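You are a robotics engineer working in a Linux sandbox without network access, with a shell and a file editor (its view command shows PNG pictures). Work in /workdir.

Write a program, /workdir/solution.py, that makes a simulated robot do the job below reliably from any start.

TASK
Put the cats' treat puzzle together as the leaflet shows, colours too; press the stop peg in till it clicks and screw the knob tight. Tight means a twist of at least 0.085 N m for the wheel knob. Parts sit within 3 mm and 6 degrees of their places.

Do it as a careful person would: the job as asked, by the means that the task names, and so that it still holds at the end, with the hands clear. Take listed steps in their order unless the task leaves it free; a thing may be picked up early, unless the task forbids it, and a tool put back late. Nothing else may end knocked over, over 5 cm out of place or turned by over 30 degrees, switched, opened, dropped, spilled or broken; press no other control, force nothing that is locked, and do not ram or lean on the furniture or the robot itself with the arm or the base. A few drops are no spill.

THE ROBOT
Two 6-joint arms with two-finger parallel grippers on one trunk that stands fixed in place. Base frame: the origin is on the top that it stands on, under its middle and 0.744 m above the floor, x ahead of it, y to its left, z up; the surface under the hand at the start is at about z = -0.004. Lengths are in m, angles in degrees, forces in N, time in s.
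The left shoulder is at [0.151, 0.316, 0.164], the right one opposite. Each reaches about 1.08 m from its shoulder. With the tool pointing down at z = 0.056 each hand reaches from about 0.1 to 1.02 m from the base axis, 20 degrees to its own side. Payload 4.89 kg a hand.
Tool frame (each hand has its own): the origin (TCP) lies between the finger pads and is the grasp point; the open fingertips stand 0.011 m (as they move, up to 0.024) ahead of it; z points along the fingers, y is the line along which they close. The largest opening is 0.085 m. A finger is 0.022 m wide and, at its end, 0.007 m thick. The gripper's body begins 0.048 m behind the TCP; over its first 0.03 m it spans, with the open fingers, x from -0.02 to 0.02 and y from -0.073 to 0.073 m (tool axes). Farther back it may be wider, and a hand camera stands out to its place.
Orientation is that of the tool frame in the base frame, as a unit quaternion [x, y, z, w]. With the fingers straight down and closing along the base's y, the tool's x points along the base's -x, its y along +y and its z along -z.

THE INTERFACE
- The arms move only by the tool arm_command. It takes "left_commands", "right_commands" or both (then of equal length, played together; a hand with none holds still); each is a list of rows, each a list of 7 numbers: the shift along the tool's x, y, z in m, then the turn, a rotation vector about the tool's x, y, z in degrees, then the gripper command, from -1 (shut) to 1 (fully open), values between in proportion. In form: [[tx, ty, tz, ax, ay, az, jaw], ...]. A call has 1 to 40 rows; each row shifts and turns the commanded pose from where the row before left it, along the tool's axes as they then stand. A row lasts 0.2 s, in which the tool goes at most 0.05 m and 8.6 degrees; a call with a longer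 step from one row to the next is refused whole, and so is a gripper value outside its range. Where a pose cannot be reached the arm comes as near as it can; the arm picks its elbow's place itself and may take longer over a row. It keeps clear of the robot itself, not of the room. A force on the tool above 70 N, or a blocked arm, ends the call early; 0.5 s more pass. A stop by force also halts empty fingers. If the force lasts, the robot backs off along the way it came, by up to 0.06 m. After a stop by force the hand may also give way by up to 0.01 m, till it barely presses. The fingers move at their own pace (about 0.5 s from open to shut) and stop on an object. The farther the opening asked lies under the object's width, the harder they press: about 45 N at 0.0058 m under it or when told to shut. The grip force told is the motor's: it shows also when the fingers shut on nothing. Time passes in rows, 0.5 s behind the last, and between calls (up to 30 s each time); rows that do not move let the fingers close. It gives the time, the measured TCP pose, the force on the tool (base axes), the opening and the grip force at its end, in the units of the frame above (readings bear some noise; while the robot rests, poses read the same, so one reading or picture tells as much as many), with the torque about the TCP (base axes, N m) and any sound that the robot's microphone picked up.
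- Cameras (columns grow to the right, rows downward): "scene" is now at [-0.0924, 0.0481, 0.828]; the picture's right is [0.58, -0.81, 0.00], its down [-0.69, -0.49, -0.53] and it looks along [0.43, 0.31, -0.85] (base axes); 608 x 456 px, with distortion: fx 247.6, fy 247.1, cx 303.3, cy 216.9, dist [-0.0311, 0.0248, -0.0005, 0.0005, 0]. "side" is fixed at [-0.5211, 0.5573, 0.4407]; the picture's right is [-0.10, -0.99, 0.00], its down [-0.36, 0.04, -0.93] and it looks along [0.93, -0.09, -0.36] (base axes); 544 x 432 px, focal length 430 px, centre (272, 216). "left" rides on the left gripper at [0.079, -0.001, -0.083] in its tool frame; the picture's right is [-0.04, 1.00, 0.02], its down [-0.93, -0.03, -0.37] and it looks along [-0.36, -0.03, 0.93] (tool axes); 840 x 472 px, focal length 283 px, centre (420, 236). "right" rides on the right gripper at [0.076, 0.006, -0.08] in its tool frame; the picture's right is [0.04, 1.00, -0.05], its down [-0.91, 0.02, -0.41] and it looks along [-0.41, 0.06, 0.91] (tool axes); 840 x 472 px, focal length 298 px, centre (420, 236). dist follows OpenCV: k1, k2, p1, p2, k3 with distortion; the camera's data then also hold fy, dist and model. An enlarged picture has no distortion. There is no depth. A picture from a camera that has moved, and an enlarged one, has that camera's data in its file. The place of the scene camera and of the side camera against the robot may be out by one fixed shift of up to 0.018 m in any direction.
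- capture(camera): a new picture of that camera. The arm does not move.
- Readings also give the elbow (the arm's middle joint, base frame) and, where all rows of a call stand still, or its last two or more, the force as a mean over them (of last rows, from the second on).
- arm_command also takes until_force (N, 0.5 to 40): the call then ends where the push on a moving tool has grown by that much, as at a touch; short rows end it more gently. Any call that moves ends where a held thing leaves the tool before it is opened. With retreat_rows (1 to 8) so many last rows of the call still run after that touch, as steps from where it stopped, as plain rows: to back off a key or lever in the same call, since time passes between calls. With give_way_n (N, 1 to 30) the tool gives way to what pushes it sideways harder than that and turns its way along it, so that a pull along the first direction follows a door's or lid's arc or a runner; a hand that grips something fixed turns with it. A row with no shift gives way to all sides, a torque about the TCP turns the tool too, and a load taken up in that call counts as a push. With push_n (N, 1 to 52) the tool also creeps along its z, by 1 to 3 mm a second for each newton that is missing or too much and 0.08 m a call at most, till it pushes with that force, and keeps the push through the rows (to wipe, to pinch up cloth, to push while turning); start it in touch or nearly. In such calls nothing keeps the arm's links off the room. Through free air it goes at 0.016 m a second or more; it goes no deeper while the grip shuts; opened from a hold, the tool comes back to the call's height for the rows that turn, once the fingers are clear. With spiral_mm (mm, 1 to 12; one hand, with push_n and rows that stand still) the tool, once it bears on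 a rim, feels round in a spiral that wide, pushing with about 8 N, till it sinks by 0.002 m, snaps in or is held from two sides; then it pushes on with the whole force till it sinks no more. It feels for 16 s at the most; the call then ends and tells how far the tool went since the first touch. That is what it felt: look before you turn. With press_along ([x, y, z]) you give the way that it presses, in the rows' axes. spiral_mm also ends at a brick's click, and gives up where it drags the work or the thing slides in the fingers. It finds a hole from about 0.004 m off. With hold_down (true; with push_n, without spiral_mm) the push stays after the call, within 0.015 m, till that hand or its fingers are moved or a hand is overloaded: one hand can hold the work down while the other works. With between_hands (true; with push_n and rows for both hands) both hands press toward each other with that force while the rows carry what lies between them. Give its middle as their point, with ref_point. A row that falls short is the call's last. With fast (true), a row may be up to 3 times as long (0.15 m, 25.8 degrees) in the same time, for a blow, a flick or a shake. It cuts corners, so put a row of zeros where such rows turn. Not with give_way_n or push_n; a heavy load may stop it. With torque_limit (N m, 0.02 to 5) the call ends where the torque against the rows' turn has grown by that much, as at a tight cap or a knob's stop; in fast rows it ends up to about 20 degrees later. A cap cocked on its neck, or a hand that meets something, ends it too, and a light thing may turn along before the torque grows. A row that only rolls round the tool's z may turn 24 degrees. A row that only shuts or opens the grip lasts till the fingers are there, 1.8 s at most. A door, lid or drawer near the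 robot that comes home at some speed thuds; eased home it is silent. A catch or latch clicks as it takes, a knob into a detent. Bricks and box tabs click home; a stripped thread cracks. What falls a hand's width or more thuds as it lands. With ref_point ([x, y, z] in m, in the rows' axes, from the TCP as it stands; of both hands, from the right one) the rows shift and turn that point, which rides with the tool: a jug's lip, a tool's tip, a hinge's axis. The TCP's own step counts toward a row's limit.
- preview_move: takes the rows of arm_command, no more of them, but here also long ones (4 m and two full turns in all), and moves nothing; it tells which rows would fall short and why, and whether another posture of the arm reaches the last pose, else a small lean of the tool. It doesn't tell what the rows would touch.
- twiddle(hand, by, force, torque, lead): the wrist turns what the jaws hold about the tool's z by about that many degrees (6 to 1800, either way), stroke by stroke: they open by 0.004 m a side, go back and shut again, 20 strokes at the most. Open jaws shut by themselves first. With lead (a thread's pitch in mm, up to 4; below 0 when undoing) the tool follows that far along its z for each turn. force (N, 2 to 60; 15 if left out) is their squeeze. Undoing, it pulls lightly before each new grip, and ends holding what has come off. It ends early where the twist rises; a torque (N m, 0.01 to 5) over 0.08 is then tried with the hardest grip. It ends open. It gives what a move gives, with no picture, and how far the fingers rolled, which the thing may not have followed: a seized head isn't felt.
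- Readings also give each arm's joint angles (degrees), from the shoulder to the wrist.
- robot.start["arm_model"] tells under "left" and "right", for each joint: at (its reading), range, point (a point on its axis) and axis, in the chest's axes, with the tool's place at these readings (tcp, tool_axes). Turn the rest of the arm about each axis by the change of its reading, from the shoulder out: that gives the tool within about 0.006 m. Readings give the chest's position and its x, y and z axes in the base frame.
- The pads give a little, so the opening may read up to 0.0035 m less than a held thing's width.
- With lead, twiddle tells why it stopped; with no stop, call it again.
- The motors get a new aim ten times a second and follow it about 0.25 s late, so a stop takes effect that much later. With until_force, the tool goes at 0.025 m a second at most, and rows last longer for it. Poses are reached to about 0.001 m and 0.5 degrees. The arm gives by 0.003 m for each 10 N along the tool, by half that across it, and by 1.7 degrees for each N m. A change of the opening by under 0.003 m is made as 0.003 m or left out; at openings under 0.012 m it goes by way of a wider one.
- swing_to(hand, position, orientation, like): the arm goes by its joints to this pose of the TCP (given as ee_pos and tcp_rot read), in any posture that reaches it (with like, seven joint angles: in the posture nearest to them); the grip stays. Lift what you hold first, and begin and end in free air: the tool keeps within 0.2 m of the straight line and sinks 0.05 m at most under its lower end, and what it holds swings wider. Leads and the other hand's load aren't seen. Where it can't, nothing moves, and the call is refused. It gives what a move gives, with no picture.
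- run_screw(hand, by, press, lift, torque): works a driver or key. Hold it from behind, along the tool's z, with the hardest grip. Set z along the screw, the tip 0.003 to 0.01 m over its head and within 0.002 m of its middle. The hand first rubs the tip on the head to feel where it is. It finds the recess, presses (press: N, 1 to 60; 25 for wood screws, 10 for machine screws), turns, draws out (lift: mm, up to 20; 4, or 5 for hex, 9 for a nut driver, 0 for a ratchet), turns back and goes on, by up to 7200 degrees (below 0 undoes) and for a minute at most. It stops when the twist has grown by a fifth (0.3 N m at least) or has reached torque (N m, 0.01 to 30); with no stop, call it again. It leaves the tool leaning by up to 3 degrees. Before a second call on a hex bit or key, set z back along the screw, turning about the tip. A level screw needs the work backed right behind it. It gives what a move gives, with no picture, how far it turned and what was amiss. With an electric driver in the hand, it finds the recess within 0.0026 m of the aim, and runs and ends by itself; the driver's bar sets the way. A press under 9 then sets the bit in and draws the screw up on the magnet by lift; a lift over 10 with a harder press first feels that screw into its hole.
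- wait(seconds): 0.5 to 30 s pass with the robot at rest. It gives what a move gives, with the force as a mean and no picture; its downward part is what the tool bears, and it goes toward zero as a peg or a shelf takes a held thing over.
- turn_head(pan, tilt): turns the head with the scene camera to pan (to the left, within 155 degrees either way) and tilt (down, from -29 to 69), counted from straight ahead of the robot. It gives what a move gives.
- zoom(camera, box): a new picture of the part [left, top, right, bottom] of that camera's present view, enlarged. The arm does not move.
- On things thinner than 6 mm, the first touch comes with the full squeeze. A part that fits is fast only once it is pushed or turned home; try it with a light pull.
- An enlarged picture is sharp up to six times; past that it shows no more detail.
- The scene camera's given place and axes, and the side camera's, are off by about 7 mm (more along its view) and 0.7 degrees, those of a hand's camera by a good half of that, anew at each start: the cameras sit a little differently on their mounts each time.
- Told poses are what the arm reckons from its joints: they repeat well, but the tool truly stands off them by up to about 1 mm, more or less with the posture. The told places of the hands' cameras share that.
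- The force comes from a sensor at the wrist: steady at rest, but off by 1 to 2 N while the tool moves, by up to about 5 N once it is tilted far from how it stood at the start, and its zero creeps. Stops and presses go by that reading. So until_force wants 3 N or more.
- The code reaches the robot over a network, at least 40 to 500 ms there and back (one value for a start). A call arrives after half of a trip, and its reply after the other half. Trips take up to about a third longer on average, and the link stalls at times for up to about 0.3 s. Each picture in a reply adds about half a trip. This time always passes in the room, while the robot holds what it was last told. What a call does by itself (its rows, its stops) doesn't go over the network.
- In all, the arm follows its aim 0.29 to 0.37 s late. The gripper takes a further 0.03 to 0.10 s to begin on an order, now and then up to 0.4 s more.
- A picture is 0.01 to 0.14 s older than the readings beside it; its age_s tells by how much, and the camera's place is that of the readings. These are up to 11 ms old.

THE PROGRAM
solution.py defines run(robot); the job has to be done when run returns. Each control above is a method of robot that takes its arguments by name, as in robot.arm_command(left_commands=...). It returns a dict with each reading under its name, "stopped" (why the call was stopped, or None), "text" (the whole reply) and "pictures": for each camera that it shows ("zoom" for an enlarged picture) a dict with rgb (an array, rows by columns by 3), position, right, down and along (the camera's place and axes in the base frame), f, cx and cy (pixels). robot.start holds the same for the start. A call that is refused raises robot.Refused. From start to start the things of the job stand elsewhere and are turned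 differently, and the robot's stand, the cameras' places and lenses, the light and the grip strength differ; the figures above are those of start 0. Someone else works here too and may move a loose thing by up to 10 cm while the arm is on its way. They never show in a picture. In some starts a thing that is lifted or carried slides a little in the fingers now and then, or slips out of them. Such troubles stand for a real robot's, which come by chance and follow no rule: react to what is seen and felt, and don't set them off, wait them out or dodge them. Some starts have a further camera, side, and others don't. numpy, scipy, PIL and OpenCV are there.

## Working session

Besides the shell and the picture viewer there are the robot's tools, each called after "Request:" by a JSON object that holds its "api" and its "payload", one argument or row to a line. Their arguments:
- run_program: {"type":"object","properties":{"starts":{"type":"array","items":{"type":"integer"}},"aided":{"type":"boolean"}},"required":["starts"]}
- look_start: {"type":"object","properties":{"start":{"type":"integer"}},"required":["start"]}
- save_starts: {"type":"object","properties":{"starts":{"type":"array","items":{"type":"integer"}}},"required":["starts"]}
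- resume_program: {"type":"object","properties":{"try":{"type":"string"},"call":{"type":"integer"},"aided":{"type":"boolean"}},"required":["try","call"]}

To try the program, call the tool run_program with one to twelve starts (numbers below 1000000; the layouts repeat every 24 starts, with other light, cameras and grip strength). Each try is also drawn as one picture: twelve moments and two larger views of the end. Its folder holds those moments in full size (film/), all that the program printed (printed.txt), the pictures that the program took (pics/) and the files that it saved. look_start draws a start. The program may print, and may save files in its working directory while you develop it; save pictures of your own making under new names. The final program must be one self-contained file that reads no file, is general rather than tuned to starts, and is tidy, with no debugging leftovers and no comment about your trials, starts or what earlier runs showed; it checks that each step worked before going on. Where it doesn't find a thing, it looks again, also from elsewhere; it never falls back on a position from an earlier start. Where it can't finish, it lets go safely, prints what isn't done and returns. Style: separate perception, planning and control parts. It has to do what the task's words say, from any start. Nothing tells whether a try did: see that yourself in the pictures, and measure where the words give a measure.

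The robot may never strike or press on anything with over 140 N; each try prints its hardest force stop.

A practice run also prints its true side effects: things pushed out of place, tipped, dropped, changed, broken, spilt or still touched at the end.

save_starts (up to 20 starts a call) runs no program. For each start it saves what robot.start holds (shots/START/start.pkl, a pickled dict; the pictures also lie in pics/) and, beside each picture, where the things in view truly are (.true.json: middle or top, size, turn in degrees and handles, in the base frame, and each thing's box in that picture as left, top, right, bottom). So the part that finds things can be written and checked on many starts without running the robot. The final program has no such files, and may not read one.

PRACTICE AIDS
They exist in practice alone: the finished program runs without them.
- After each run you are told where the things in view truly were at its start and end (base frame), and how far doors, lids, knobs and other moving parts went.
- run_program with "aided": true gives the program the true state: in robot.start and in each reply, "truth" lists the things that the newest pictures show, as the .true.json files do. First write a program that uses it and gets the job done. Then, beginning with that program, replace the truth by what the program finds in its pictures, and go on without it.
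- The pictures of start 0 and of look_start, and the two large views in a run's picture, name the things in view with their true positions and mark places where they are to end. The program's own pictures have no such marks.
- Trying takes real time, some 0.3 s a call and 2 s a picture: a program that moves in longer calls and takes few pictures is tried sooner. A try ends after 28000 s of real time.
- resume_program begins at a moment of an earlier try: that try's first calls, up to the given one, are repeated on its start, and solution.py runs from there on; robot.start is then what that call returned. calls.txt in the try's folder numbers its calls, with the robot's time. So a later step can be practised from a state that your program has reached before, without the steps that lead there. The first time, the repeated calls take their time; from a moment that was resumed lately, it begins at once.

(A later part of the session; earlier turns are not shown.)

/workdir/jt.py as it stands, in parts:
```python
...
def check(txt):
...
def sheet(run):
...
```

Request:
{"api": "run_program", "payload": {
  "starts": [122,123,124,125,126,127,128,129,130,131,132,133]
}}

```text
start 122: the program ran to its end; ended at 831 s after 484 calls; force stops 0; side effects: none; picture: runs/055_start122/film.png
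truly, at the start (base frame, m): puzzle board middle [0.42, 0.414, 0.022], turned -129.0 degrees; blue slider middle [0.212, 0.456, 0.011], turned -179.0 degrees; treat cup middle [0.644, 0.579, 0.009], turned -177.0 degrees; blue dome middle [0.626, 0.515, 0.012], turned -111.0 degrees; yellow slider middle [0.045, 0.182, 0.011], turned 172.0 degrees; treat cup middle [0.457, 0.713, 0.009], turned -108.0 degrees; yellow dome middle [0.383, 0.645, 0.012], turned -118.0 degrees; red slider middle [0.161, 0.351, 0.011], turned -158.0 degrees; treat cup middle [0.536, 0.634, 0.009], turned -132.0 degrees; red dome middle [0.722, 0.641, 0.012], turned -113.0 degrees; treat wheel middle [0.287, 0.166, 0.003], turned -81.0 degrees; stop peg middle [0.204, 0.067, 0.009], turned -147.0 degrees; wheel knob middle [0.02, 0.109, 0.003], turned -159.0 degrees
truly, at the end (base frame, m): puzzle board middle [0.418, 0.415, 0.022], turned -130.0 degrees; blue slider middle [0.442, 0.525, 0.039], turned -131.0 degrees; treat cup middle [0.532, 0.477, 0.024], turned 173.0 degrees; blue dome middle [0.485, 0.421, 0.051], turned -121.0 degrees; yellow slider middle [0.408, 0.484, 0.039], turned -129.0 degrees; treat cup middle [0.437, 0.364, 0.024], turned -148.0 degrees; yellow dome middle [0.437, 0.364, 0.051], turned -172.0 degrees; red slider middle [0.374, 0.442, 0.039], turned -130.0 degrees; treat cup middle [0.485, 0.421, 0.024], turned -157.0 degrees; red dome middle [0.532, 0.476, 0.051], turned -119.0 degrees; treat wheel middle [0.386, 0.302, 0.03], turned -130.0 degrees; stop peg middle [0.336, 0.398, 0.024], turned -43.0 degrees; wheel knob middle [0.386, 0.302, 0.049], turned 67.0 degrees
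red slider: the left hand does not get to its place
The puzzle is together.

start 123: the program ran to its end; ended at 779 s after 502 calls; force stops 0; side effects: none; picture: runs/055_start123/film.png
truly, at the start (base frame, m): puzzle board middle [0.359, 0.333, 0.025], turned -127.0 degrees; blue slider middle [0.36, 0.662, 0.015], turned 146.0 degrees; treat cup middle [0.585, 0.653, 0.013], turned -159.0 degrees; blue dome middle [0.194, 0.123, 0.015], turned -120.0 degrees; yellow slider middle [0.026, 0.194, 0.015], turned -148.0 degrees; treat cup middle [0.567, 0.465, 0.013], turned -127.0 degrees; yellow dome middle [0.308, 0.571, 0.015], turned -145.0 degrees; red slider middle [0.167, 0.211, 0.015], turned -32.0 degrees; treat cup middle [0.517, 0.671, 0.013], turned -125.0 degrees; red dome middle [0.427, 0.609, 0.015], turned -137.0 degrees; treat wheel middle [0.277, 0.119, 0.007], turned -138.0 degrees; stop peg middle [0.111, 0.16, 0.013], turned -165.0 degrees; wheel knob middle [0.066, 0.068, 0.006], turned -87.0 degrees; puzzle leaflet middle [0.571, 0.122, 0.132], turned -139.0 degrees
truly, at the end (base frame, m): puzzle board middle [0.357, 0.334, 0.025], turned -127.0 degrees; blue slider middle [0.377, 0.444, 0.042], turned 53.0 degrees; treat cup middle [0.467, 0.4, 0.027], turned -168.0 degrees; blue dome middle [0.422, 0.341, 0.054], turned -68.0 degrees; yellow slider middle [0.344, 0.402, 0.042], turned -126.0 degrees; treat cup middle [0.378, 0.284, 0.027], turned -150.0 degrees; yellow dome middle [0.378, 0.285, 0.054], turned 149.0 degrees; red slider middle [0.311, 0.361, 0.042], turned 53.0 degrees; treat cup middle [0.422, 0.342, 0.027], turned -163.0 degrees; red dome middle [0.466, 0.4, 0.054], turned -158.0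 degrees; treat wheel middle [0.33, 0.221, 0.034], turned -127.0 degrees; stop peg middle [0.276, 0.314, 0.028], turned -69.0 degrees; wheel knob middle [0.329, 0.221, 0.053], turned 0.0 degrees; puzzle leaflet middle [0.571, 0.122, 0.132], turned -139.0 degrees
black knob: the black knob is not where it was
The puzzle is together.

start 124: the program ran to its end; ended at 762 s after 530 calls; force stops 0; side effects: none; picture: runs/055_start124/film.png
truly, at the start (base frame, m): puzzle board middle [0.39, 0.313, 0.02], turned -126.0 degrees; blue slider middle [0.436, 0.684, 0.011], turned -75.0 degrees; treat cup middle [0.38, 0.532, 0.009], turned -107.0 degrees; blue dome middle [0.608, 0.474, 0.012], turned -106.0 degrees; yellow slider middle [0.149, 0.027, 0.011], turned -134.0 degrees; treat cup middle [0.177, 0.299, 0.009], turned -113.0 degrees; yellow dome middle [0.581, 0.623, 0.012], turned -117.0 degrees; red slider middle [0.18, 0.142, 0.011], turned -29.0 degrees; treat cup middle [0.48, 0.766, 0.009], turned -151.0 degrees; red dome middle [0.586, 0.771, 0.012], turned -132.0 degrees; treat wheel middle [0.29, 0.138, 0.004], turned -143.0 degrees; stop peg middle [0.107, 0.171, 0.009], turned -96.0 degrees; wheel knob middle [0.014, 0.168, 0.003], turned -156.0 degrees; puzzle leaflet middle [0.699, 0.24, 0.133], turned -118.0 degrees
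truly, at the end (base frame, m): puzzle board middle [0.388, 0.313, 0.02], turned -127.0 degrees; blue slider middle [0.404, 0.414, 0.036], turned -129.0 degrees; treat cup middle [0.487, 0.375, 0.022], turned -115.0 degrees; blue dome middle [0.447, 0.322, 0.046], turned -112.0 degrees; yellow slider middle [0.376, 0.375, 0.036], turned 56.0 degrees; treat cup middle [0.408, 0.27, 0.022], turned -164.0 degrees; yellow dome middle [0.409, 0.269, 0.046], turned -155.0 degrees; red slider middle [0.347, 0.337, 0.036], turned 55.0 degrees; treat cup middle [0.448, 0.322, 0.022], turned 148.0 degrees; red dome middle [0.487, 0.375, 0.046], turned -172.0 degrees; treat wheel middle [0.365, 0.211, 0.028], turned -126.0 degrees; stop peg middle [0.316, 0.295, 0.023], turned 7.0 degrees; wheel knob middle [0.365, 0.211, 0.045], turned 50.0 degrees
steel cup: the left arm stopped short: stopped in row 10 (left hand): the held thing left the tool; the commanded pose is now the measured one
steel cup: the steel cup slipped out of the fingers
steel cup: the left arm stopped short: stopped in row 2 (left hand): the held thing left the tool; the commanded pose is now the measured one
steel cup: the steel cup slipped out of the fingers
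The puzzle is together.

start 125: the program ran to its end; ended at 964 s after 495 calls; force stops 0; side effects: none; picture: runs/055_start125/film.png
truly, at the start (base frame, m): puzzle board middle [0.298, 0.266, 0.02], turned -133.0 degrees; red slider middle [0.416, 0.44, 0.011], turned 172.0 degrees; treat cup middle [0.229, 0.38, 0.009], turned -93.0 degrees; red dome middle [0.614, 0.485, 0.011], turned -141.0 degrees; yellow slider middle [-0.097, 0.132, 0.011], turned 177.0 degrees; treat cup middle [0.375, 0.525, 0.009], turned -129.0 degrees; yellow dome middle [0.464, 0.549, 0.011], turned -86.0 degrees; blue slider middle [0.136, 0.008, 0.011], turned 88.0 degrees; treat cup middle [0.107, 0.268, 0.009], turned -151.0 degrees; blue dome middle [0.538, 0.383, 0.011], turned -95.0 degrees; treat wheel middle [0.228, -0.031, 0.003], turned -133.0 degrees; stop peg middle [0.031, 0.081, 0.009], turned -150.0 degrees; wheel knob middle [0.009, -0.103, 0.003], turned -134.0 degrees; puzzle leaflet middle [0.538, 0.136, 0.121], turned -138.0 degrees
truly, at the end (base frame, m): puzzle board middle [0.301, 0.268, 0.02], turned -135.0 degrees; red slider middle [0.331, 0.364, 0.035], turned 45.0 degrees; treat cup middle [0.315, 0.223, 0.022], turned -169.0 degrees; red dome middle [0.361, 0.269, 0.046], turned -156.0 degrees; yellow slider middle [0.297, 0.331, 0.035], turned -135.0 degrees; treat cup middle [0.407, 0.316, 0.022], turned -171.0 degrees; yellow dome middle [0.315, 0.222, 0.046], turned -131.0 degrees; blue slider middle [0.264, 0.297, 0.035], turned -135.0 degrees; treat cup middle [0.36, 0.269, 0.022], turned -91.0 degrees; blue dome middle [0.407, 0.315, 0.046], turned -108.0 degrees; treat wheel middle [0.264, 0.171,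 0.028], turned -135.0 degrees; stop peg middle [0.227, 0.26, 0.022], turned 35.0 degrees; wheel knob middle [0.264, 0.171, 0.045], turned -89.0 degrees; puzzle leaflet middle [0.538, 0.136, 0.121], turned -138.0 degrees
The puzzle is together.

start 126: the program ran to its end; ended at 903 s after 566 calls; force stops 0; side effects: none; picture: runs/055_start126/film.png
truly, at the start (base frame, m): puzzle board middle [0.359, 0.313, 0.023], turned -122.0 degrees; blue slider middle [0.18, 0.18, 0.014], turned -119.0 degrees; treat cup middle [0.426, 0.616, 0.012], turned -170.0 degrees; blue dome middle [0.545, 0.488, 0.014], turned -138.0 degrees; yellow slider middle [0.07, 0.097, 0.014], turned -140.0 degrees; treat cup middle [0.572, 0.792, 0.012], turned -130.0 degrees; yellow dome middle [0.276, 0.58, 0.014], turned -154.0 degrees; red slider middle [0.054, 0.233, 0.014], turned -100.0 degrees; treat cup middle [0.525, 0.601, 0.012], turned -155.0 degrees; red dome middle [0.478, 0.55, 0.014], turned -114.0 degrees; treat wheel middle [0.254, 0.103, 0.006], turned -121.0 degrees; stop peg middle [0.091, 0.181, 0.012], turned -157.0 degrees; wheel knob middle [0.185, 0.064, 0.005], turned -105.0 degrees; puzzle leaflet middle [0.587, 0.154, 0.13], turned -128.0 degrees
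truly, at the end (base frame, m): puzzle board middle [0.361, 0.313, 0.023], turned -122.0 degrees; blue slider middle [0.369, 0.419, 0.04], turned -120.0 degrees; treat cup middle [0.423, 0.327, 0.026], turned 157.0 degrees; blue dome middle [0.422, 0.328, 0.051], turned -154.0 degrees; yellow slider middle [0.343, 0.377, 0.04], turned -120.0 degrees; treat cup middle [0.46, 0.386, 0.026], turned -163.0 degrees; yellow dome middle [0.386, 0.269, 0.051], turned 145.0 degrees; red slider middle [0.316, 0.335, 0.04], turned 57.0 degrees; treat cup middle [0.386, 0.269, 0.026], turned 164.0 degrees; red dome middle [0.459, 0.387, 0.051], turned -130.0 degrees; treat wheel middle [0.345, 0.203, 0.032], turned -122.0 degrees; stop peg middle [0.287, 0.287, 0.026], turned -176.0 degrees; wheel knob middle [0.345, 0.204, 0.05], turned 81.0 degrees; puzzle leaflet middle [0.587, 0.154, 0.13], turned -128.0 degrees
black stop peg: the black stop peg cannot be taken
The puzzle is together.

start 127: the program ran to its end; ended at 895 s after 547 calls; force stops 0; side effects: tp stop on the floor; picture: runs/055_start127/film.png
truly, at the start (base frame, m): puzzle board middle [0.252, 0.257, 0.024], turned -126.0 degrees; blue slider middle [0.519, 0.53, 0.015], turned 44.0 degrees; treat cup middle [-0.025, 0.108, 0.013], turned -100.0 degrees; blue dome middle [0.349, 0.423, 0.015], turned -126.0 degrees; yellow slider middle [0.297, 0.554, 0.015], turned 16.0 degrees; treat cup middle [0.031, -0.121, 0.013], turned -159.0 degrees; yellow dome middle [0.478, 0.391, 0.015], turned -140.0 degrees; red slider middle [0.404, 0.486, 0.015], turned 5.0 degrees; treat cup middle [0.095, 0.067, 0.013], turned -105.0 degrees; red dome middle [0.396, 0.58, 0.015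], turned -150.0 degrees; treat wheel middle [0.156, -0.043, 0.007], turned -124.0 degrees; wheel knob middle [0.045, -0.21, 0.007], turned -106.0 degrees; puzzle leaflet middle [0.457, -0.026, 0.142], turned -141.0 degrees
truly, at the end (base frame, m): puzzle board middle [0.252, 0.257, 0.024], turned -126.0 degrees; blue slider middle [0.265, 0.359, 0.04], turned 54.0 degrees; treat cup middle [-0.025, 0.108, 0.013], turned -100.0 degrees; blue dome middle [0.349, 0.423, 0.015], turned -126.0 degrees; yellow slider middle [0.237, 0.319, 0.04], turned -127.0 degrees; treat cup middle [0.031, -0.121, 0.013], turned -159.0 degrees; yellow dome middle [0.478, 0.391, 0.015], turned -140.0 degrees; red slider middle [0.209, 0.28, 0.04], turned -127.0 degrees; treat cup middle [0.095, 0.067, 0.013], turned -105.0 degrees; red dome middle [0.396, 0.58, 0.015], turned -150.0 degrees; treat wheel middle [0.156, -0.043, 0.007], turned -124.0 degrees; wheel knob middle [0.045, -0.21, 0.007], turned -106.0 degrees
blue slider: the left arm stopped short: stopped in row 3 (left hand): the held thing left the tool; the commanded pose is now the measured one
blue slider: the blue slider slipped out of the fingers
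blue slider: the blue slider is not in line with the track
black stop peg: the left arm stopped short: stopped in row 36 (left hand): the held thing left the tool; the commanded pose is now the measured one
black stop peg: the black stop peg slipped out of the fingers
black stop peg: no black stop peg is to be seen
black stop peg: the black stop peg is not where it was
black stop peg: the black stop peg is not where it was
black stop peg: the black stop peg is not where it was
black stop peg: no black stop peg is to be seen
black stop peg: the black stop peg is not where it was
Stopped: the black stop peg could not be fitted.
Not done: black stop peg, steel cup, steel cup, steel cup, red dome, blue dome, yellow dome, green wheel, black knob.

start 128: the program ran to its end; ended at 1004 s after 488 calls; force stops 0; side effects: none; picture: runs/055_start128/film.png
truly, at the start (base frame, m): puzzle board middle [0.405, 0.387, 0.02], turned -129.0 degrees; red slider middle [0.4, 0.681, 0.009], turned 19.0 degrees; treat cup middle [0.299, 0.571, 0.007], turned -143.0 degrees; red dome middle [0.576, 0.848, 0.01], turned -89.0 degrees; yellow slider middle [0.11, 0.304, 0.009], turned -158.0 degrees; treat cup middle [0.146, 0.203, 0.007], turned -79.0 degrees; yellow dome middle [0.592, 0.654, 0.01], turned -129.0 degrees; blue slider middle [0.254, 0.215, 0.009], turned -132.0 degrees; treat cup middle [0.518, 0.676, 0.007], turned -136.0 degrees; blue dome middle [0.543, 0.595, 0.01], turned -124.0 degrees; treat wheel middle [0.326, 0.161, 0.001], turned -135.0 degrees; stop peg middle [0.187, 0.161, 0.007], turned -119.0 degrees; wheel knob middle [0.088, 0.055, 0.0], turned -136.0 degrees; puzzle leaflet middle [0.579, 0.181, 0.127], turned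 -130.0 degrees
truly, at the end (base frame, m): puzzle board middle [0.402, 0.387, 0.02], turned -130.0 degrees; red slider middle [0.428, 0.5, 0.037], turned 47.0 degrees; treat cup middle [0.47, 0.392, 0.022], turned 177.0 degrees; red dome middle [0.47, 0.393, 0.049], turned -114.0 degrees; yellow slider middle [0.393, 0.458, 0.037], turned -130.0 degrees; treat cup middle [0.422, 0.336, 0.022], turned -28.0 degrees; yellow dome middle [0.421, 0.336, 0.049], turned -154.0 degrees; blue slider middle [0.357, 0.417, 0.037], turned -131.0 degrees; treat cup middle [0.518, 0.449, 0.022], turned -161.0 degrees; blue dome middle [0.519, 0.45, 0.049], turned -134.0 degrees; treat wheel middle [0.368, 0.273, 0.028], turned -131.0 degrees; stop peg middle [0.318, 0.371, 0.022], turned -33.0 degrees; wheel knob middle [0.368, 0.273, 0.048], turned -167.0 degrees; puzzle leaflet middle [0.579, 0.181, 0.127], turned -130.0 degrees
blue slider: the blue slider is not where it was
The puzzle is together.

start 129: the program ran to its end; ended at 944 s after 505 calls; force stops 1, the hardest at 79 N; side effects: none; picture: runs/055_start129/film.png
truly, at the start (base frame, m): puzzle board middle [0.466, 0.305, 0.023], turned -115.0 degrees; blue slider middle [0.554, 0.691, 0.014], turned 93.0 degrees; treat cup middle [0.609, 0.477, 0.012], turned -152.0 degrees; blue dome middle [0.101, 0.108, 0.014], turned -103.0 degrees; yellow slider middle [0.603, 0.636, 0.014], turned 41.0 degrees; treat cup middle [0.497, 0.608, 0.012], turned -179.0 degrees; yellow dome middle [0.427, 0.58, 0.014], turned -131.0 degrees; red slider middle [0.087, 0.26, 0.014], turned -146.0 degrees; treat cup middle [0.244, 0.174, 0.012], turned -161.0 degrees; red dome middle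 [0.645, 0.754, 0.014], turned -153.0 degrees; treat wheel middle [0.3, 0.123, 0.006], turned -171.0 degrees; stop peg middle [0.269, 0.036, 0.012], turned -155.0 degrees; wheel knob middle [0.171, 0.057, 0.005], turned -110.0 degrees; puzzle leaflet middle [0.658, 0.146, 0.135], turned -131.0 degrees
truly, at the end (base frame, m): puzzle board middle [0.466, 0.304, 0.023], turned -118.0 degrees; blue slider middle [0.465, 0.408, 0.039], turned 62.0 degrees; treat cup middle [0.557, 0.382, 0.025], turned -165.0 degrees; blue dome middle [0.524, 0.322, 0.05], turned -25.0 degrees; yellow slider middle [0.443, 0.365, 0.039], turned 63.0 degrees; treat cup middle [0.493, 0.262, 0.025], turned 123.0 degrees; yellow dome middle [0.493, 0.261, 0.05], turned 174.0 degrees; red slider middle [0.42, 0.321, 0.039], turned -118.0 degrees; treat cup middle [0.525, 0.322, 0.025], turned -129.0 degrees; red dome middle [0.557, 0.382, 0.05], turned 165.0 degrees; treat wheel middle [0.458, 0.196, 0.031], turned -117.0 degrees; stop peg middle [0.395, 0.273, 0.026], turned -50.0 degrees; wheel knob middle [0.459, 0.195, 0.049], turned 98.0 degrees
red dome: the red dome is not where it was
The puzzle is together.

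start 130: the program ran to its end; ended at 892 s after 499 calls; force stops 0; side effects: none; picture: runs/055_start130/film.png
truly, at the start (base frame, m): puzzle board middle [0.245, 0.055, 0.019], turned -90.0 degrees; red slider middle [0.048, -0.106, 0.01], turned -82.0 degrees; treat cup middle [0.268, 0.502, 0.008], turned -124.0 degrees; red dome middle [0.337, 0.256, 0.011], turned -136.0 degrees; blue slider middle [0.182, -0.189, 0.01], turned -79.0 degrees; treat cup middle [0.208, 0.307, 0.008], turned -101.0 degrees; blue dome middle [0.264, -0.183, 0.011], turned -72.0 degrees; yellow slider middle [0.105, 0.178, 0.01], turned -101.0 degrees; treat cup middle [0.211, 0.402, 0.008], turned -68.0 degrees; yellow dome middle [0.239, -0.252, 0.011], turned -132.0 degrees; treat wheel middle [0.35, -0.218, 0.003], turned -104.0 degrees; stop peg middle [0.364, 0.4, 0.008], turned -119.0 degrees; wheel knob middle [0.08, -0.292, 0.002], turned -92.0 degrees; puzzle leaflet middle [0.606, 0.056, 0.128], turned -90.0 degrees
truly, at the end (base frame, m): puzzle board middle [0.247, 0.056, 0.019], turned -91.0 degrees; red slider middle [0.2, 0.145, 0.035], turned -91.0 degrees; treat cup middle [0.289, 0.032, 0.022], turned 160.0 degrees; red dome middle [0.289, 0.098, 0.046], turned -166.0 degrees; blue slider middle [0.2, 0.097, 0.035], turned -90.0 degrees; treat cup middle [0.29, 0.097, 0.022], turned -102.0 degrees; blue dome middle [0.289, 0.032, 0.046], turned -57.0 degrees; yellow slider middle [0.199, 0.049, 0.035], turned -89.0 degrees; treat cup middle [0.291, 0.164, 0.022], turned -98.0 degrees; yellow dome middle [0.292, 0.164, 0.046], turned -104.0 degrees; treat wheel middle [0.288, -0.042, 0.027], turned -91.0 degrees; stop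 peg middle [0.199, -0.002, 0.022], turned 125.0 degrees; wheel knob middle [0.288, -0.042, 0.044], turned -35.0 degrees
green wheel: the green wheel has moved
The puzzle is together.

start 131: the program ran to its end; ended at 936 s after 563 calls; force stops 0; side effects: none; picture: runs/055_start131/film.png
truly, at the start (base frame, m): puzzle board middle [0.413, 0.414, 0.023], turned -131.0 degrees; blue slider middle [0.2, 0.291, 0.013], turned -136.0 degrees; treat cup middle [0.334, 0.65, 0.011], turned -93.0 degrees; blue dome middle [0.655, 0.703, 0.013], turned -137.0 degrees; yellow slider middle [0.021, 0.224, 0.013], turned -150.0 degrees; treat cup middle [0.406, 0.763, 0.011], turned -125.0 degrees; yellow dome middle [0.486, 0.699, 0.013], turned -148.0 degrees; red slider middle [0.094, 0.303, 0.013], turned -124.0 degrees; treat cup middle [0.474, 0.798, 0.011], turned -141.0 degrees; red dome middle [0.612, 0.613, 0.013], turned -155.0 degrees; treat wheel middle [0.247, 0.159, 0.005], turned -152.0 degrees; stop peg middle [0.22, 0.237, 0.011], turned -108.0 degrees; wheel knob middle [0.058, 0.056, 0.004], turned -135.0 degrees; puzzle leaflet middle [0.652, 0.292, 0.134], turned -127.0 degrees
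truly, at the end (base frame, m): puzzle board middle [0.411, 0.415, 0.023], turned -132.0 degrees; blue slider middle [0.439, 0.525, 0.04], turned -129.0 degrees; treat cup middle [0.527, 0.473, 0.026], turned -135.0 degrees; blue dome middle [0.478, 0.418, 0.053], turned -151.0 degrees; yellow slider middle [0.403, 0.485, 0.04], turned -133.0 degrees; treat cup middle [0.478, 0.418, 0.026], turned -166.0 degrees; yellow dome middle [0.429, 0.364, 0.053], turned -175.0 degrees; red slider middle [0.368, 0.444, 0.04], turned -132.0 degrees; treat cup middle [0.429, 0.363, 0.026], turned 176.0 degrees; red dome middle [0.527, 0.473, 0.053], turned -166.0 degrees; treat wheel middle [0.374, 0.303, 0.032], turned -132.0 degrees; stop peg middle [0.328, 0.401, 0.026], turned -32.0 degrees; wheel knob middle [0.374, 0.303, 0.051], turned -10.0 degrees; puzzle leaflet middle [0.652, 0.292, 0.134], turned -127.0 degrees
The puzzle is together.

start 132: the program ran to its end; ended at 947 s after 493 calls; force stops 0; side effects: none; picture: runs/055_start132/film.png
truly, at the start (base frame, m): puzzle board middle [0.26, 0.346, 0.025], turned -116.0 degrees; blue slider middle [0.08, 0.04, 0.016], turned 147.0 degrees; treat cup middle [0.309, 0.528, 0.014], turned -121.0 degrees; blue dome middle [0.595, 0.671, 0.016], turned -129.0 degrees; yellow slider middle [0.381, 0.643, 0.016], turned -16.0 degrees; treat cup middle [0.193, 0.517, 0.014], turned -124.0 degrees; yellow dome middle [0.466, 0.626, 0.016], turned -90.0 degrees; red slider middle [0.114, -0.055, 0.016], turned 115.0 degrees; treat cup middle [0.213, 0.125, 0.014], turned -80.0 degrees; red dome middle [0.509, 0.458, 0.016], turned -171.0 degrees; treat wheel middle [0.261, 0.017, 0.008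], turned -110.0 degrees; stop peg middle [0.109, 0.117, 0.014], turned -150.0 degrees; wheel knob middle [0.126, -0.109, 0.008], turned -106.0 degrees; puzzle leaflet middle [0.544, 0.11, 0.124], turned -118.0 degrees
truly, at the end (base frame, m): puzzle board middle [0.258, 0.346, 0.025], turned -117.0 degrees; blue slider middle [0.256, 0.447, 0.04], turned 61.0 degrees; treat cup middle [0.316, 0.364, 0.027], turned -150.0 degrees; blue dome middle [0.316, 0.364, 0.051], turned -156.0 degrees; yellow slider middle [0.235, 0.405, 0.04], turned -119.0 degrees; treat cup middle [0.285, 0.306, 0.027], turned 164.0 degrees; yellow dome middle [0.285, 0.306, 0.051], turned -133.0 degrees; red slider middle [0.213, 0.363, 0.04], turned 61.0 degrees; treat cup middle [0.345, 0.423, 0.027], turned -3.0 degrees; red dome middle [0.346, 0.423, 0.051], turned -153.0 degrees; treat wheel middle [0.252, 0.241, 0.033], turned -117.0 degrees; stop peg middle [0.189, 0.316, 0.027], turned -140.0 degrees; wheel knob middle [0.251, 0.241, 0.05], turned -7.0 degrees; puzzle leaflet middle [0.544, 0.11, 0.124], turned -118.0 degrees
The puzzle is together.

start 133: the program ran to its end; ended at 864 s after 522 calls; force stops 0; side effects: none; picture: runs/055_start133/film.png
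truly, at the start (base frame, m): puzzle board middle [0.398, 0.302, 0.015], turned -129.0 degrees; red slider middle [0.67, 0.494, 0.006], turned -64.0 degrees; treat cup middle [0.28, 0.527, 0.004], turned -132.0 degrees; red dome middle [0.152, 0.284, 0.007], turned -94.0 degrees; blue slider middle [0.209, 0.172, 0.006], turned -148.0 degrees; treat cup middle [0.477, 0.616, 0.004], turned -164.0 degrees; blue dome middle [0.605, 0.422, 0.007], turned -102.0 degrees; yellow slider middle [0.013, 0.203, 0.006], turned -172.0 degrees; treat cup middle [0.663, 0.588, 0.004], turned -118.0 degrees; yellow dome middle [0.601, 0.696, 0.007], turned -154.0 degrees; treat wheel middle [0.25, 0.098, -0.001], turned -135.0 degrees; stop peg middle [0.053, 0.122, 0.004], turned -151.0 degrees; wheel knob middle [0.125, -0.022, -0.002], turned -108.0 degrees; puzzle leaflet middle [0.631, 0.164, 0.124], turned -144.0 degrees
truly, at the end (base frame, m): puzzle board middle [0.399, 0.3, 0.015], turned -133.0 degrees; red slider middle [0.424, 0.395, 0.03], turned -133.0 degrees; treat cup middle [0.502, 0.349, 0.017], turned -175.0 degrees; red dome middle [0.458, 0.302, 0.041], turned -45.0 degrees; blue slider middle [0.392, 0.36, 0.03], turned -133.0 degrees; treat cup middle [0.458, 0.302, 0.017], turned 156.0 degrees; blue dome middle [0.413, 0.255, 0.041], turned -130.0 degrees; yellow slider middle [0.361, 0.326, 0.03], turned -133.0 degrees; treat cup middle [0.413, 0.255, 0.017], turned -161.0 degrees; yellow dome middle [0.501, 0.349, 0.041], turned 176.0 degrees; treat wheel middle [0.364, 0.203, 0.023], turned -134.0 degrees; stop peg middle [0.326, 0.29, 0.018], turned -32.0 degrees; wheel knob middle [0.365, 0.203, 0.04], turned -139.0 degrees
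The puzzle is together.
```

```bash
cd /workdir && python3 - <<'E'
from jt import *
check('''122 byr 418 415 22 -130;442 525 39 -131;532 477 24;485 421 51;408 484 39 -129;437 364 24;437 364 51;374 442 39 -130;485 421 24;532 476 51;386 302 30 -130;336 398 24;386 302 49
123 byr 357 334 25 -127;377 444 42 53;467 400 27;422 341 54;344 402 42 -126;378 284 27;378 285 54;311 361 42 53;422 342 27;466 400 54;330 221 34 -127;276 314 28;329 221 53
124 byr 388 313 20 -127;404 414 36 -129;487 375 22;447 322 46;376 375 36 56;408 270 22;409 269 46;347 337 36 55;448 322 22;487 375 46;365 211 28 -126;316 295 23;365 211 45
125 ryb 301 268 20 -135;331 364 35 45;315 223 22;361 269 46;297 331 35 -135;407 316 22;315 222 46;264 297 35 -135;360 269 22;407 315 46;264 171 28 -135;227 260 22;264 171 45
126 byr 361 313 23 -122;369 419 40 -120;423 327 26;422 328 51;343 377 40 -120;460 386 26;386 269 51;316 335 40 57;386 269 26;459 387 51;345 203 32 -122;287 287 26;345 204 50
128 ryb 402 387 20 -130;428 500 37 47;470 392 22;470 393 49;393 458 37 -130;422 336 22;421 336 49;357 417 37 -131;518 449 22;519 450 49;368 273 28 -131;318 371 22;368 273 48
129 byr 466 304 23 -118;465 408 39 62;557 382 25;524 322 50;443 365 39 63;493 262 25;493 261 50;420 321 39 -118;525 322 25;557 382 50;458 196 31 -117;395 273 26;459 195 49
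130 rby 247 56 19 -91;200 145 35 -91;289 32 22;289 98 46;200 97 35 -90;290 97 22;289 32 46;199 49 35 -89;291 164 22;292 164 46;288 -42 27 -91;199 -2 22;288 -42 44
131 byr 411 415 23 -132;439 525 40 -129;527 473 26;478 418 53;403 485 40 -133;478 418 26;429 364 53;368 444 40 -132;429 363 26;527 473 53;374 303 32 -132;328 401 26;374 303 51
132 byr 258 346 25 -117;256 447 40 61;316 364 27;316 364 51;235 405 40 -119;285 306 27;285 306 51;213 363 40 61;345 423 27;346 423 51;252 241 33 -117;189 316 27;251 241 50
133 rby 399 300 15 -133;424 395 30 -133;502 349 17;458 302 41;392 360 30 -133;458 302 17;413 255 41;361 326 30 -133;413 255 17;501 349 41;364 203 23 -134;326 290 18;365 203 40''')
sheet('055')
E
ls runs/055_start127/pics/*.png | tr '\n' ' ' | sed 's#runs/055_start127/pics/##g' | cut -c1-3000; grep -n -B12 -A8 "> take.*peg" runs/054_start79/log.txt | cut -c1-170; grep -n -A8 "> insert.*peg" runs/054_start79/log.txt | cut -c1-170
```

```text
122 slider 1.2 z-0.3 1° | peg 0.3 z-0.4 | cup 0.6 z-0.4 | dome 1.2 z-0.9 | wheel 0.2 z-0.7 0° | knob 0.2 z-0.6 byr/rby
123 slider 1.8 z-0.1 2° | peg 0.2 z+0.7 | cup 0.4 z-0.3 | dome 1.1 z-0.6 | wheel 0.9 z+0.4 1° | knob 0.1 z+0.7 byr/rby
124 slider 0.8 z+0.5 3° | peg 0.4 z+0.9 | cup 0.8 z-0.1 | dome 0.8 z-0.8 | wheel 0.1 z+0.2 1° | knob 0.1 z+0.2 byr/rby
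125 slider 1.4 z-0.4 0° | peg 0.1 z-0.1 | cup 0.7 z-0.1 | dome 0.9 z-0.6 | wheel 0.1 z+0.3 0° | knob 0.1 z+0.4 ryb/bry
126 slider 1.0 z+0.7 2° | peg 0.5 z+0.8 | cup 0.5 z+0.8 | dome 1.4 z-0.2 | wheel 1.0 z+0.8 0° | knob 0.4 z+1.0 byr/rby
128 slider 1.8 z-0.6 3° | peg 0.3 z-0.4 | cup 1.0 z-0.4 | dome 0.8 z-1.4 | wheel 0.4 z-0.8 1° | knob 0.4 z-0.1 ryb/bry
129 slider 0.9 z-0.0 1° | peg 0.2 z+0.8 | cup 0.5 z-0.2 | dome 1.2 z-0.7 | wheel 0.8 z-0.0 1° | knob 0.6 z+0.5 byr/rby
130 slider 1.4 z+0.4 2° | peg 0.4 z+0.9 | cup 0.7 z+0.9 | dome 1.2 z+0.1 | wheel 0.6 z+0.2 0° | knob 0.6 z+0.2 rby/yrb
131 slider 1.4 z-0.3 3° | peg 0.2 z+0.6 | cup 0.5 z+0.6 | dome 0.8 z+0.0 | wheel 0.3 z+0.3 0° | knob 0.3 z+0.3 byr/rby
132 slider 1.2 z-0.6 2° | peg 0.2 z-0.1 | cup 0.9 z-0.1 | dome 0.8 z-0.9 | wheel 0.8 z+0.2 0° | knob 0.3 z+0.2 byr/rby
133 slider 1.8 z-0.2 0° | peg 0.1 z+0.9 | cup 0.5 z-0.1 | dome 1.0 z-0.3 | wheel 0.8 z+0.4 1° | knob 0.2 z+0.8 rby/yrb
000_left.png 000_right.png 000_scene.png 000_side.png 001_left.png 002_right.png 013_left.png 017_left.png 021_left.png 025_left.png 029_left.png 032_left.png 036_left.png 040_left.png 043_left.png 047_left.png 052_zoom.png 055_zoom.png 059_left.png 060_zoom.png 061_zoom.png 062_zoom.png 063_zoom.png 064_zoom.png 065_zoom.png 066_zoom.png 067_zoom.png 071_left.png 072_zoom.png 073_zoom.png 074_zoom.png 076_zoom.png 077_zoom.png 078_zoom.png 082_left.png 083_zoom.png 084_zoom.png 085_zoom.png 086_zoom.png 090_left.png 091_zoom.png 092_zoom.png 093_zoom.png 094_zoom.png 095_zoom.png 099_left.png 100_zoom.png 101_zoom.png 102_zoom.png 105_left.png 109_left.png 110_zoom.png 114_left.png 115_zoom.png 117_zoom.png 123_zoom.png 126_zoom.png 133_left.png 134_zoom.png 141_left.png 142_zoom.png 143_zoom.png 147_left.png 148_zoom.png 152_zoom.png 155_zoom.png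 163_left.png 164_zoom.png 167_left.png 169_zoom.png 176_left.png 177_zoom.png 192_left.png 193_zoom.png 197_zoom.png 201_zoom.png 207_left.png 208_zoom.png 212_left.png 213_zoom.png 220_left.png 221_zoom.png 233_left.png 234_zoom.png 238_zoom.png 241_zoom.png 249_left.png 250_zoom.png 253_left.png 254_zoom.png 262_left.png 263_zoom.png 273_left.png 274_zoom.png 278_zoom.png 283_zoom.png 291_left.png 292_zoom.png 294_zoom.png 297_left.png 298_zoom.png 301_left.png 302_zoom.png 306_left.png 309_left.png 310_zoom.png 311_zoom.png 312_zoom.png 317_left.png 318_zoom.png 319_zoom.png 322_left.png 323_zoom.png 324_zoom.png 325_zoom.png 326_zoom.png 330_left.png 331_zoom.png 332_zoom.png 333_zoom.png 334_zoom.png 337_left.png 338_zoom.png 339_zoom.png 342_left.png 343_zoom.png 344_zoom.png 345_zoom.png 348_left.png 349_zoom.png 353_left.png 354_zoom.png 355_zoom.png 358_left.png 359_zoom.png 360_zoom.png 363_left.png 367_left.png 368_zoom.png 369_zoom.png 372_left.png 373_zoom.png 378_right.png 381_right.png 385_right.png 388_right.png 391_right.png 396_zoom.png 401_left.png 402_zoom.png 403_zoom.png 406_left.png 407_zoom.png 408_zoom.png 409_zoom.png 410_zoom.png 413_left.png 414_zoom.png 416_zoom.png 417_zoom.png 420_left.png 421_zoom.png 422_zoom.png 425_left.png 426_zoom.png 427_zoom.png 428_zoom.png 429_zoom.png 432_left.png 437_left.png 438_zoom.png 439_zoom.png 442_left.png 443_zoom.png 444_zoom.png 450_zoom.png 455_left.png 456_zoom.png 457_zoom.png 460_left.png 461_zoom.png 463_zoom.png 466_left.png 467_zoom.png 470_left.png 471_zoom.png 472_zoom.png 473_zoom.png 476_left.png 477_zoom.png 478_zoom.png 479_zoom.png 482_left.png 483_zoom.png 484_zoom.png 485_zoom.png 486_zoom.png 490_left.png 491_zoom.png 492_zoom.png 493_zoom.png 494_zoom.png 497_left.png 503_zoom.png 509_left.png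 510_zoom.png 511_zoom.png 514_left.png 515_zoom.png 516_zoom.png 519_left.png 522_left.png 525_left.png 526_zoom.png 527_zoom.png 528_zoom.png 531_left.png 532_zoom.png 533_zoom.png 534_zoom.png 535_zoom.png 539_left.png 540_zoom.png 541_zoom.png 544_left.png 545_zoom.png 546_zoom.png 547_zoom.png 550_left.png 554_left.png 55
84-[192|314s|cpu30]       in hand: expected err [ 0.58 -1.07 -0.98] yaw 0.1 tilt 0/0.1 sc 1.00 | fit err [ 0.18 -3.69 -3.68] yaw 0.1 tilt 0/0.6 sc 0.93 True
85-[192|314s|cpu30]    check_hold  True grip 25.1 err [ 0.18 -3.69 -3.68] yaw 0.1 tilt 0/0.6 sc 1.00 open -0.3
86-[194|318s|cpu30]    lower  short -0.9
87-[196|321s|cpu30] > slide_home red slider
88-[198|325s|cpu30]    approach red slider left tilt 15
89-[199|325s|cpu30]    track_board left True err [ 0.12 -0.26] 0.2 z -0.6
90-[200|325s|cpu30]    inspect left red slider True err [-0.64 -0.27 -1.38] yaw 0.4 tilt 0/0.0 sc 0.92
91-[209|345s|cpu30]    track_board left True err [-0.08 -0.23] 0.2 z -0.6
92-[210|345s|cpu30]    inspect left red slider True err [-0.21 -0.18 -0.94] yaw -1.0 tilt 0/0.0 sc 0.81
93-[210|345s|cpu30]    check_seat red slider off [ 0.22 -0.2  -0.02] -1.2
94-[210|345s|cpu30] > complete black stop peg
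95-[210|345s|cpu30] > search 
96:[210|345s|cpu30] > take black stop peg
97-[213|355s|cpu31]    approach black stop peg left tilt 60
98-[214|355s|cpu31]    inspect left black stop peg True err [ 0.59 -0.07 -1.18] yaw 0.0 tilt 0/0.0 sc 1.00
99-[217|359s|cpu31]    inspect left black stop peg True err [ 0.41 -0.37 -1.27] yaw 0.0 tilt 0/0.0 sc 0.98
100-[221|365s|cpu31] > insert black stop peg
101-[225|376s|cpu32]    track_board left black stop peg True err [-0.16 -0.29] 0.2 z -0.6
102-[226|376s|cpu32]       in hand: expected err [ 0.12 -0.36 -1.39] yaw 0.0 tilt 0/0.2 sc 1.00 | fit err [ 0.   -0.01 -2.02] yaw 0.0 tilt 0/0.5 sc 0.95 True
103-[226|376s|cpu32]    check_hold  True grip 42.7 err [ 0.   -0.01 -2.02] yaw 0.0 tilt 0/0.5 sc 1.00 open -1.3
104-[229|380s|cpu32]    track_board left black stop peg True err [-0.06 -0.12] 0.3 z -0.6
100:[221|365s|cpu31] > insert black stop peg
101-[225|376s|cpu32]    track_board left black stop peg True err [-0.16 -0.29] 0.2 z -0.6
102-[226|376s|cpu32]       in hand: expected err [ 0.12 -0.36 -1.39] yaw 0.0 tilt 0/0.2 sc 1.00 | fit err [ 0.   -0.01 -2.02] yaw 0.0 tilt 0/0.5 sc 0.95 True
103-[226|376s|cpu32]    check_hold  True grip 42.7 err [ 0.   -0.01 -2.02] yaw 0.0 tilt 0/0.5 sc 1.00 open -1.3
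104-[229|380s|cpu32]    track_board left black stop peg True err [-0.06 -0.12] 0.3 z -0.6
105-[230|380s|cpu32]       in hand: expected err [ 0.18  0.15 -1.26] yaw 0.0 tilt 1/0.2 sc 1.00 | fit err [-0.01  0.52 -1.28] yaw 0.0 tilt 1/0.2 sc 0.72 True
106-[230|380s|cpu32]    check_hold  True grip 42.8 err [-0.01  0.52 -1.28] yaw 0.0 tilt 1/0.2 sc 1.00 open -1.3
107-[232|385s|cpu32]       arm_command {'until_force': 4} [0.1762, 0.2192, 0.0604] F [-0.7, 0.2, 1.2]  open 0.018 ['stopped in row 10 (left hand): FORCE']
108-[234|388s|cpu32]    lower  short 1.0
```

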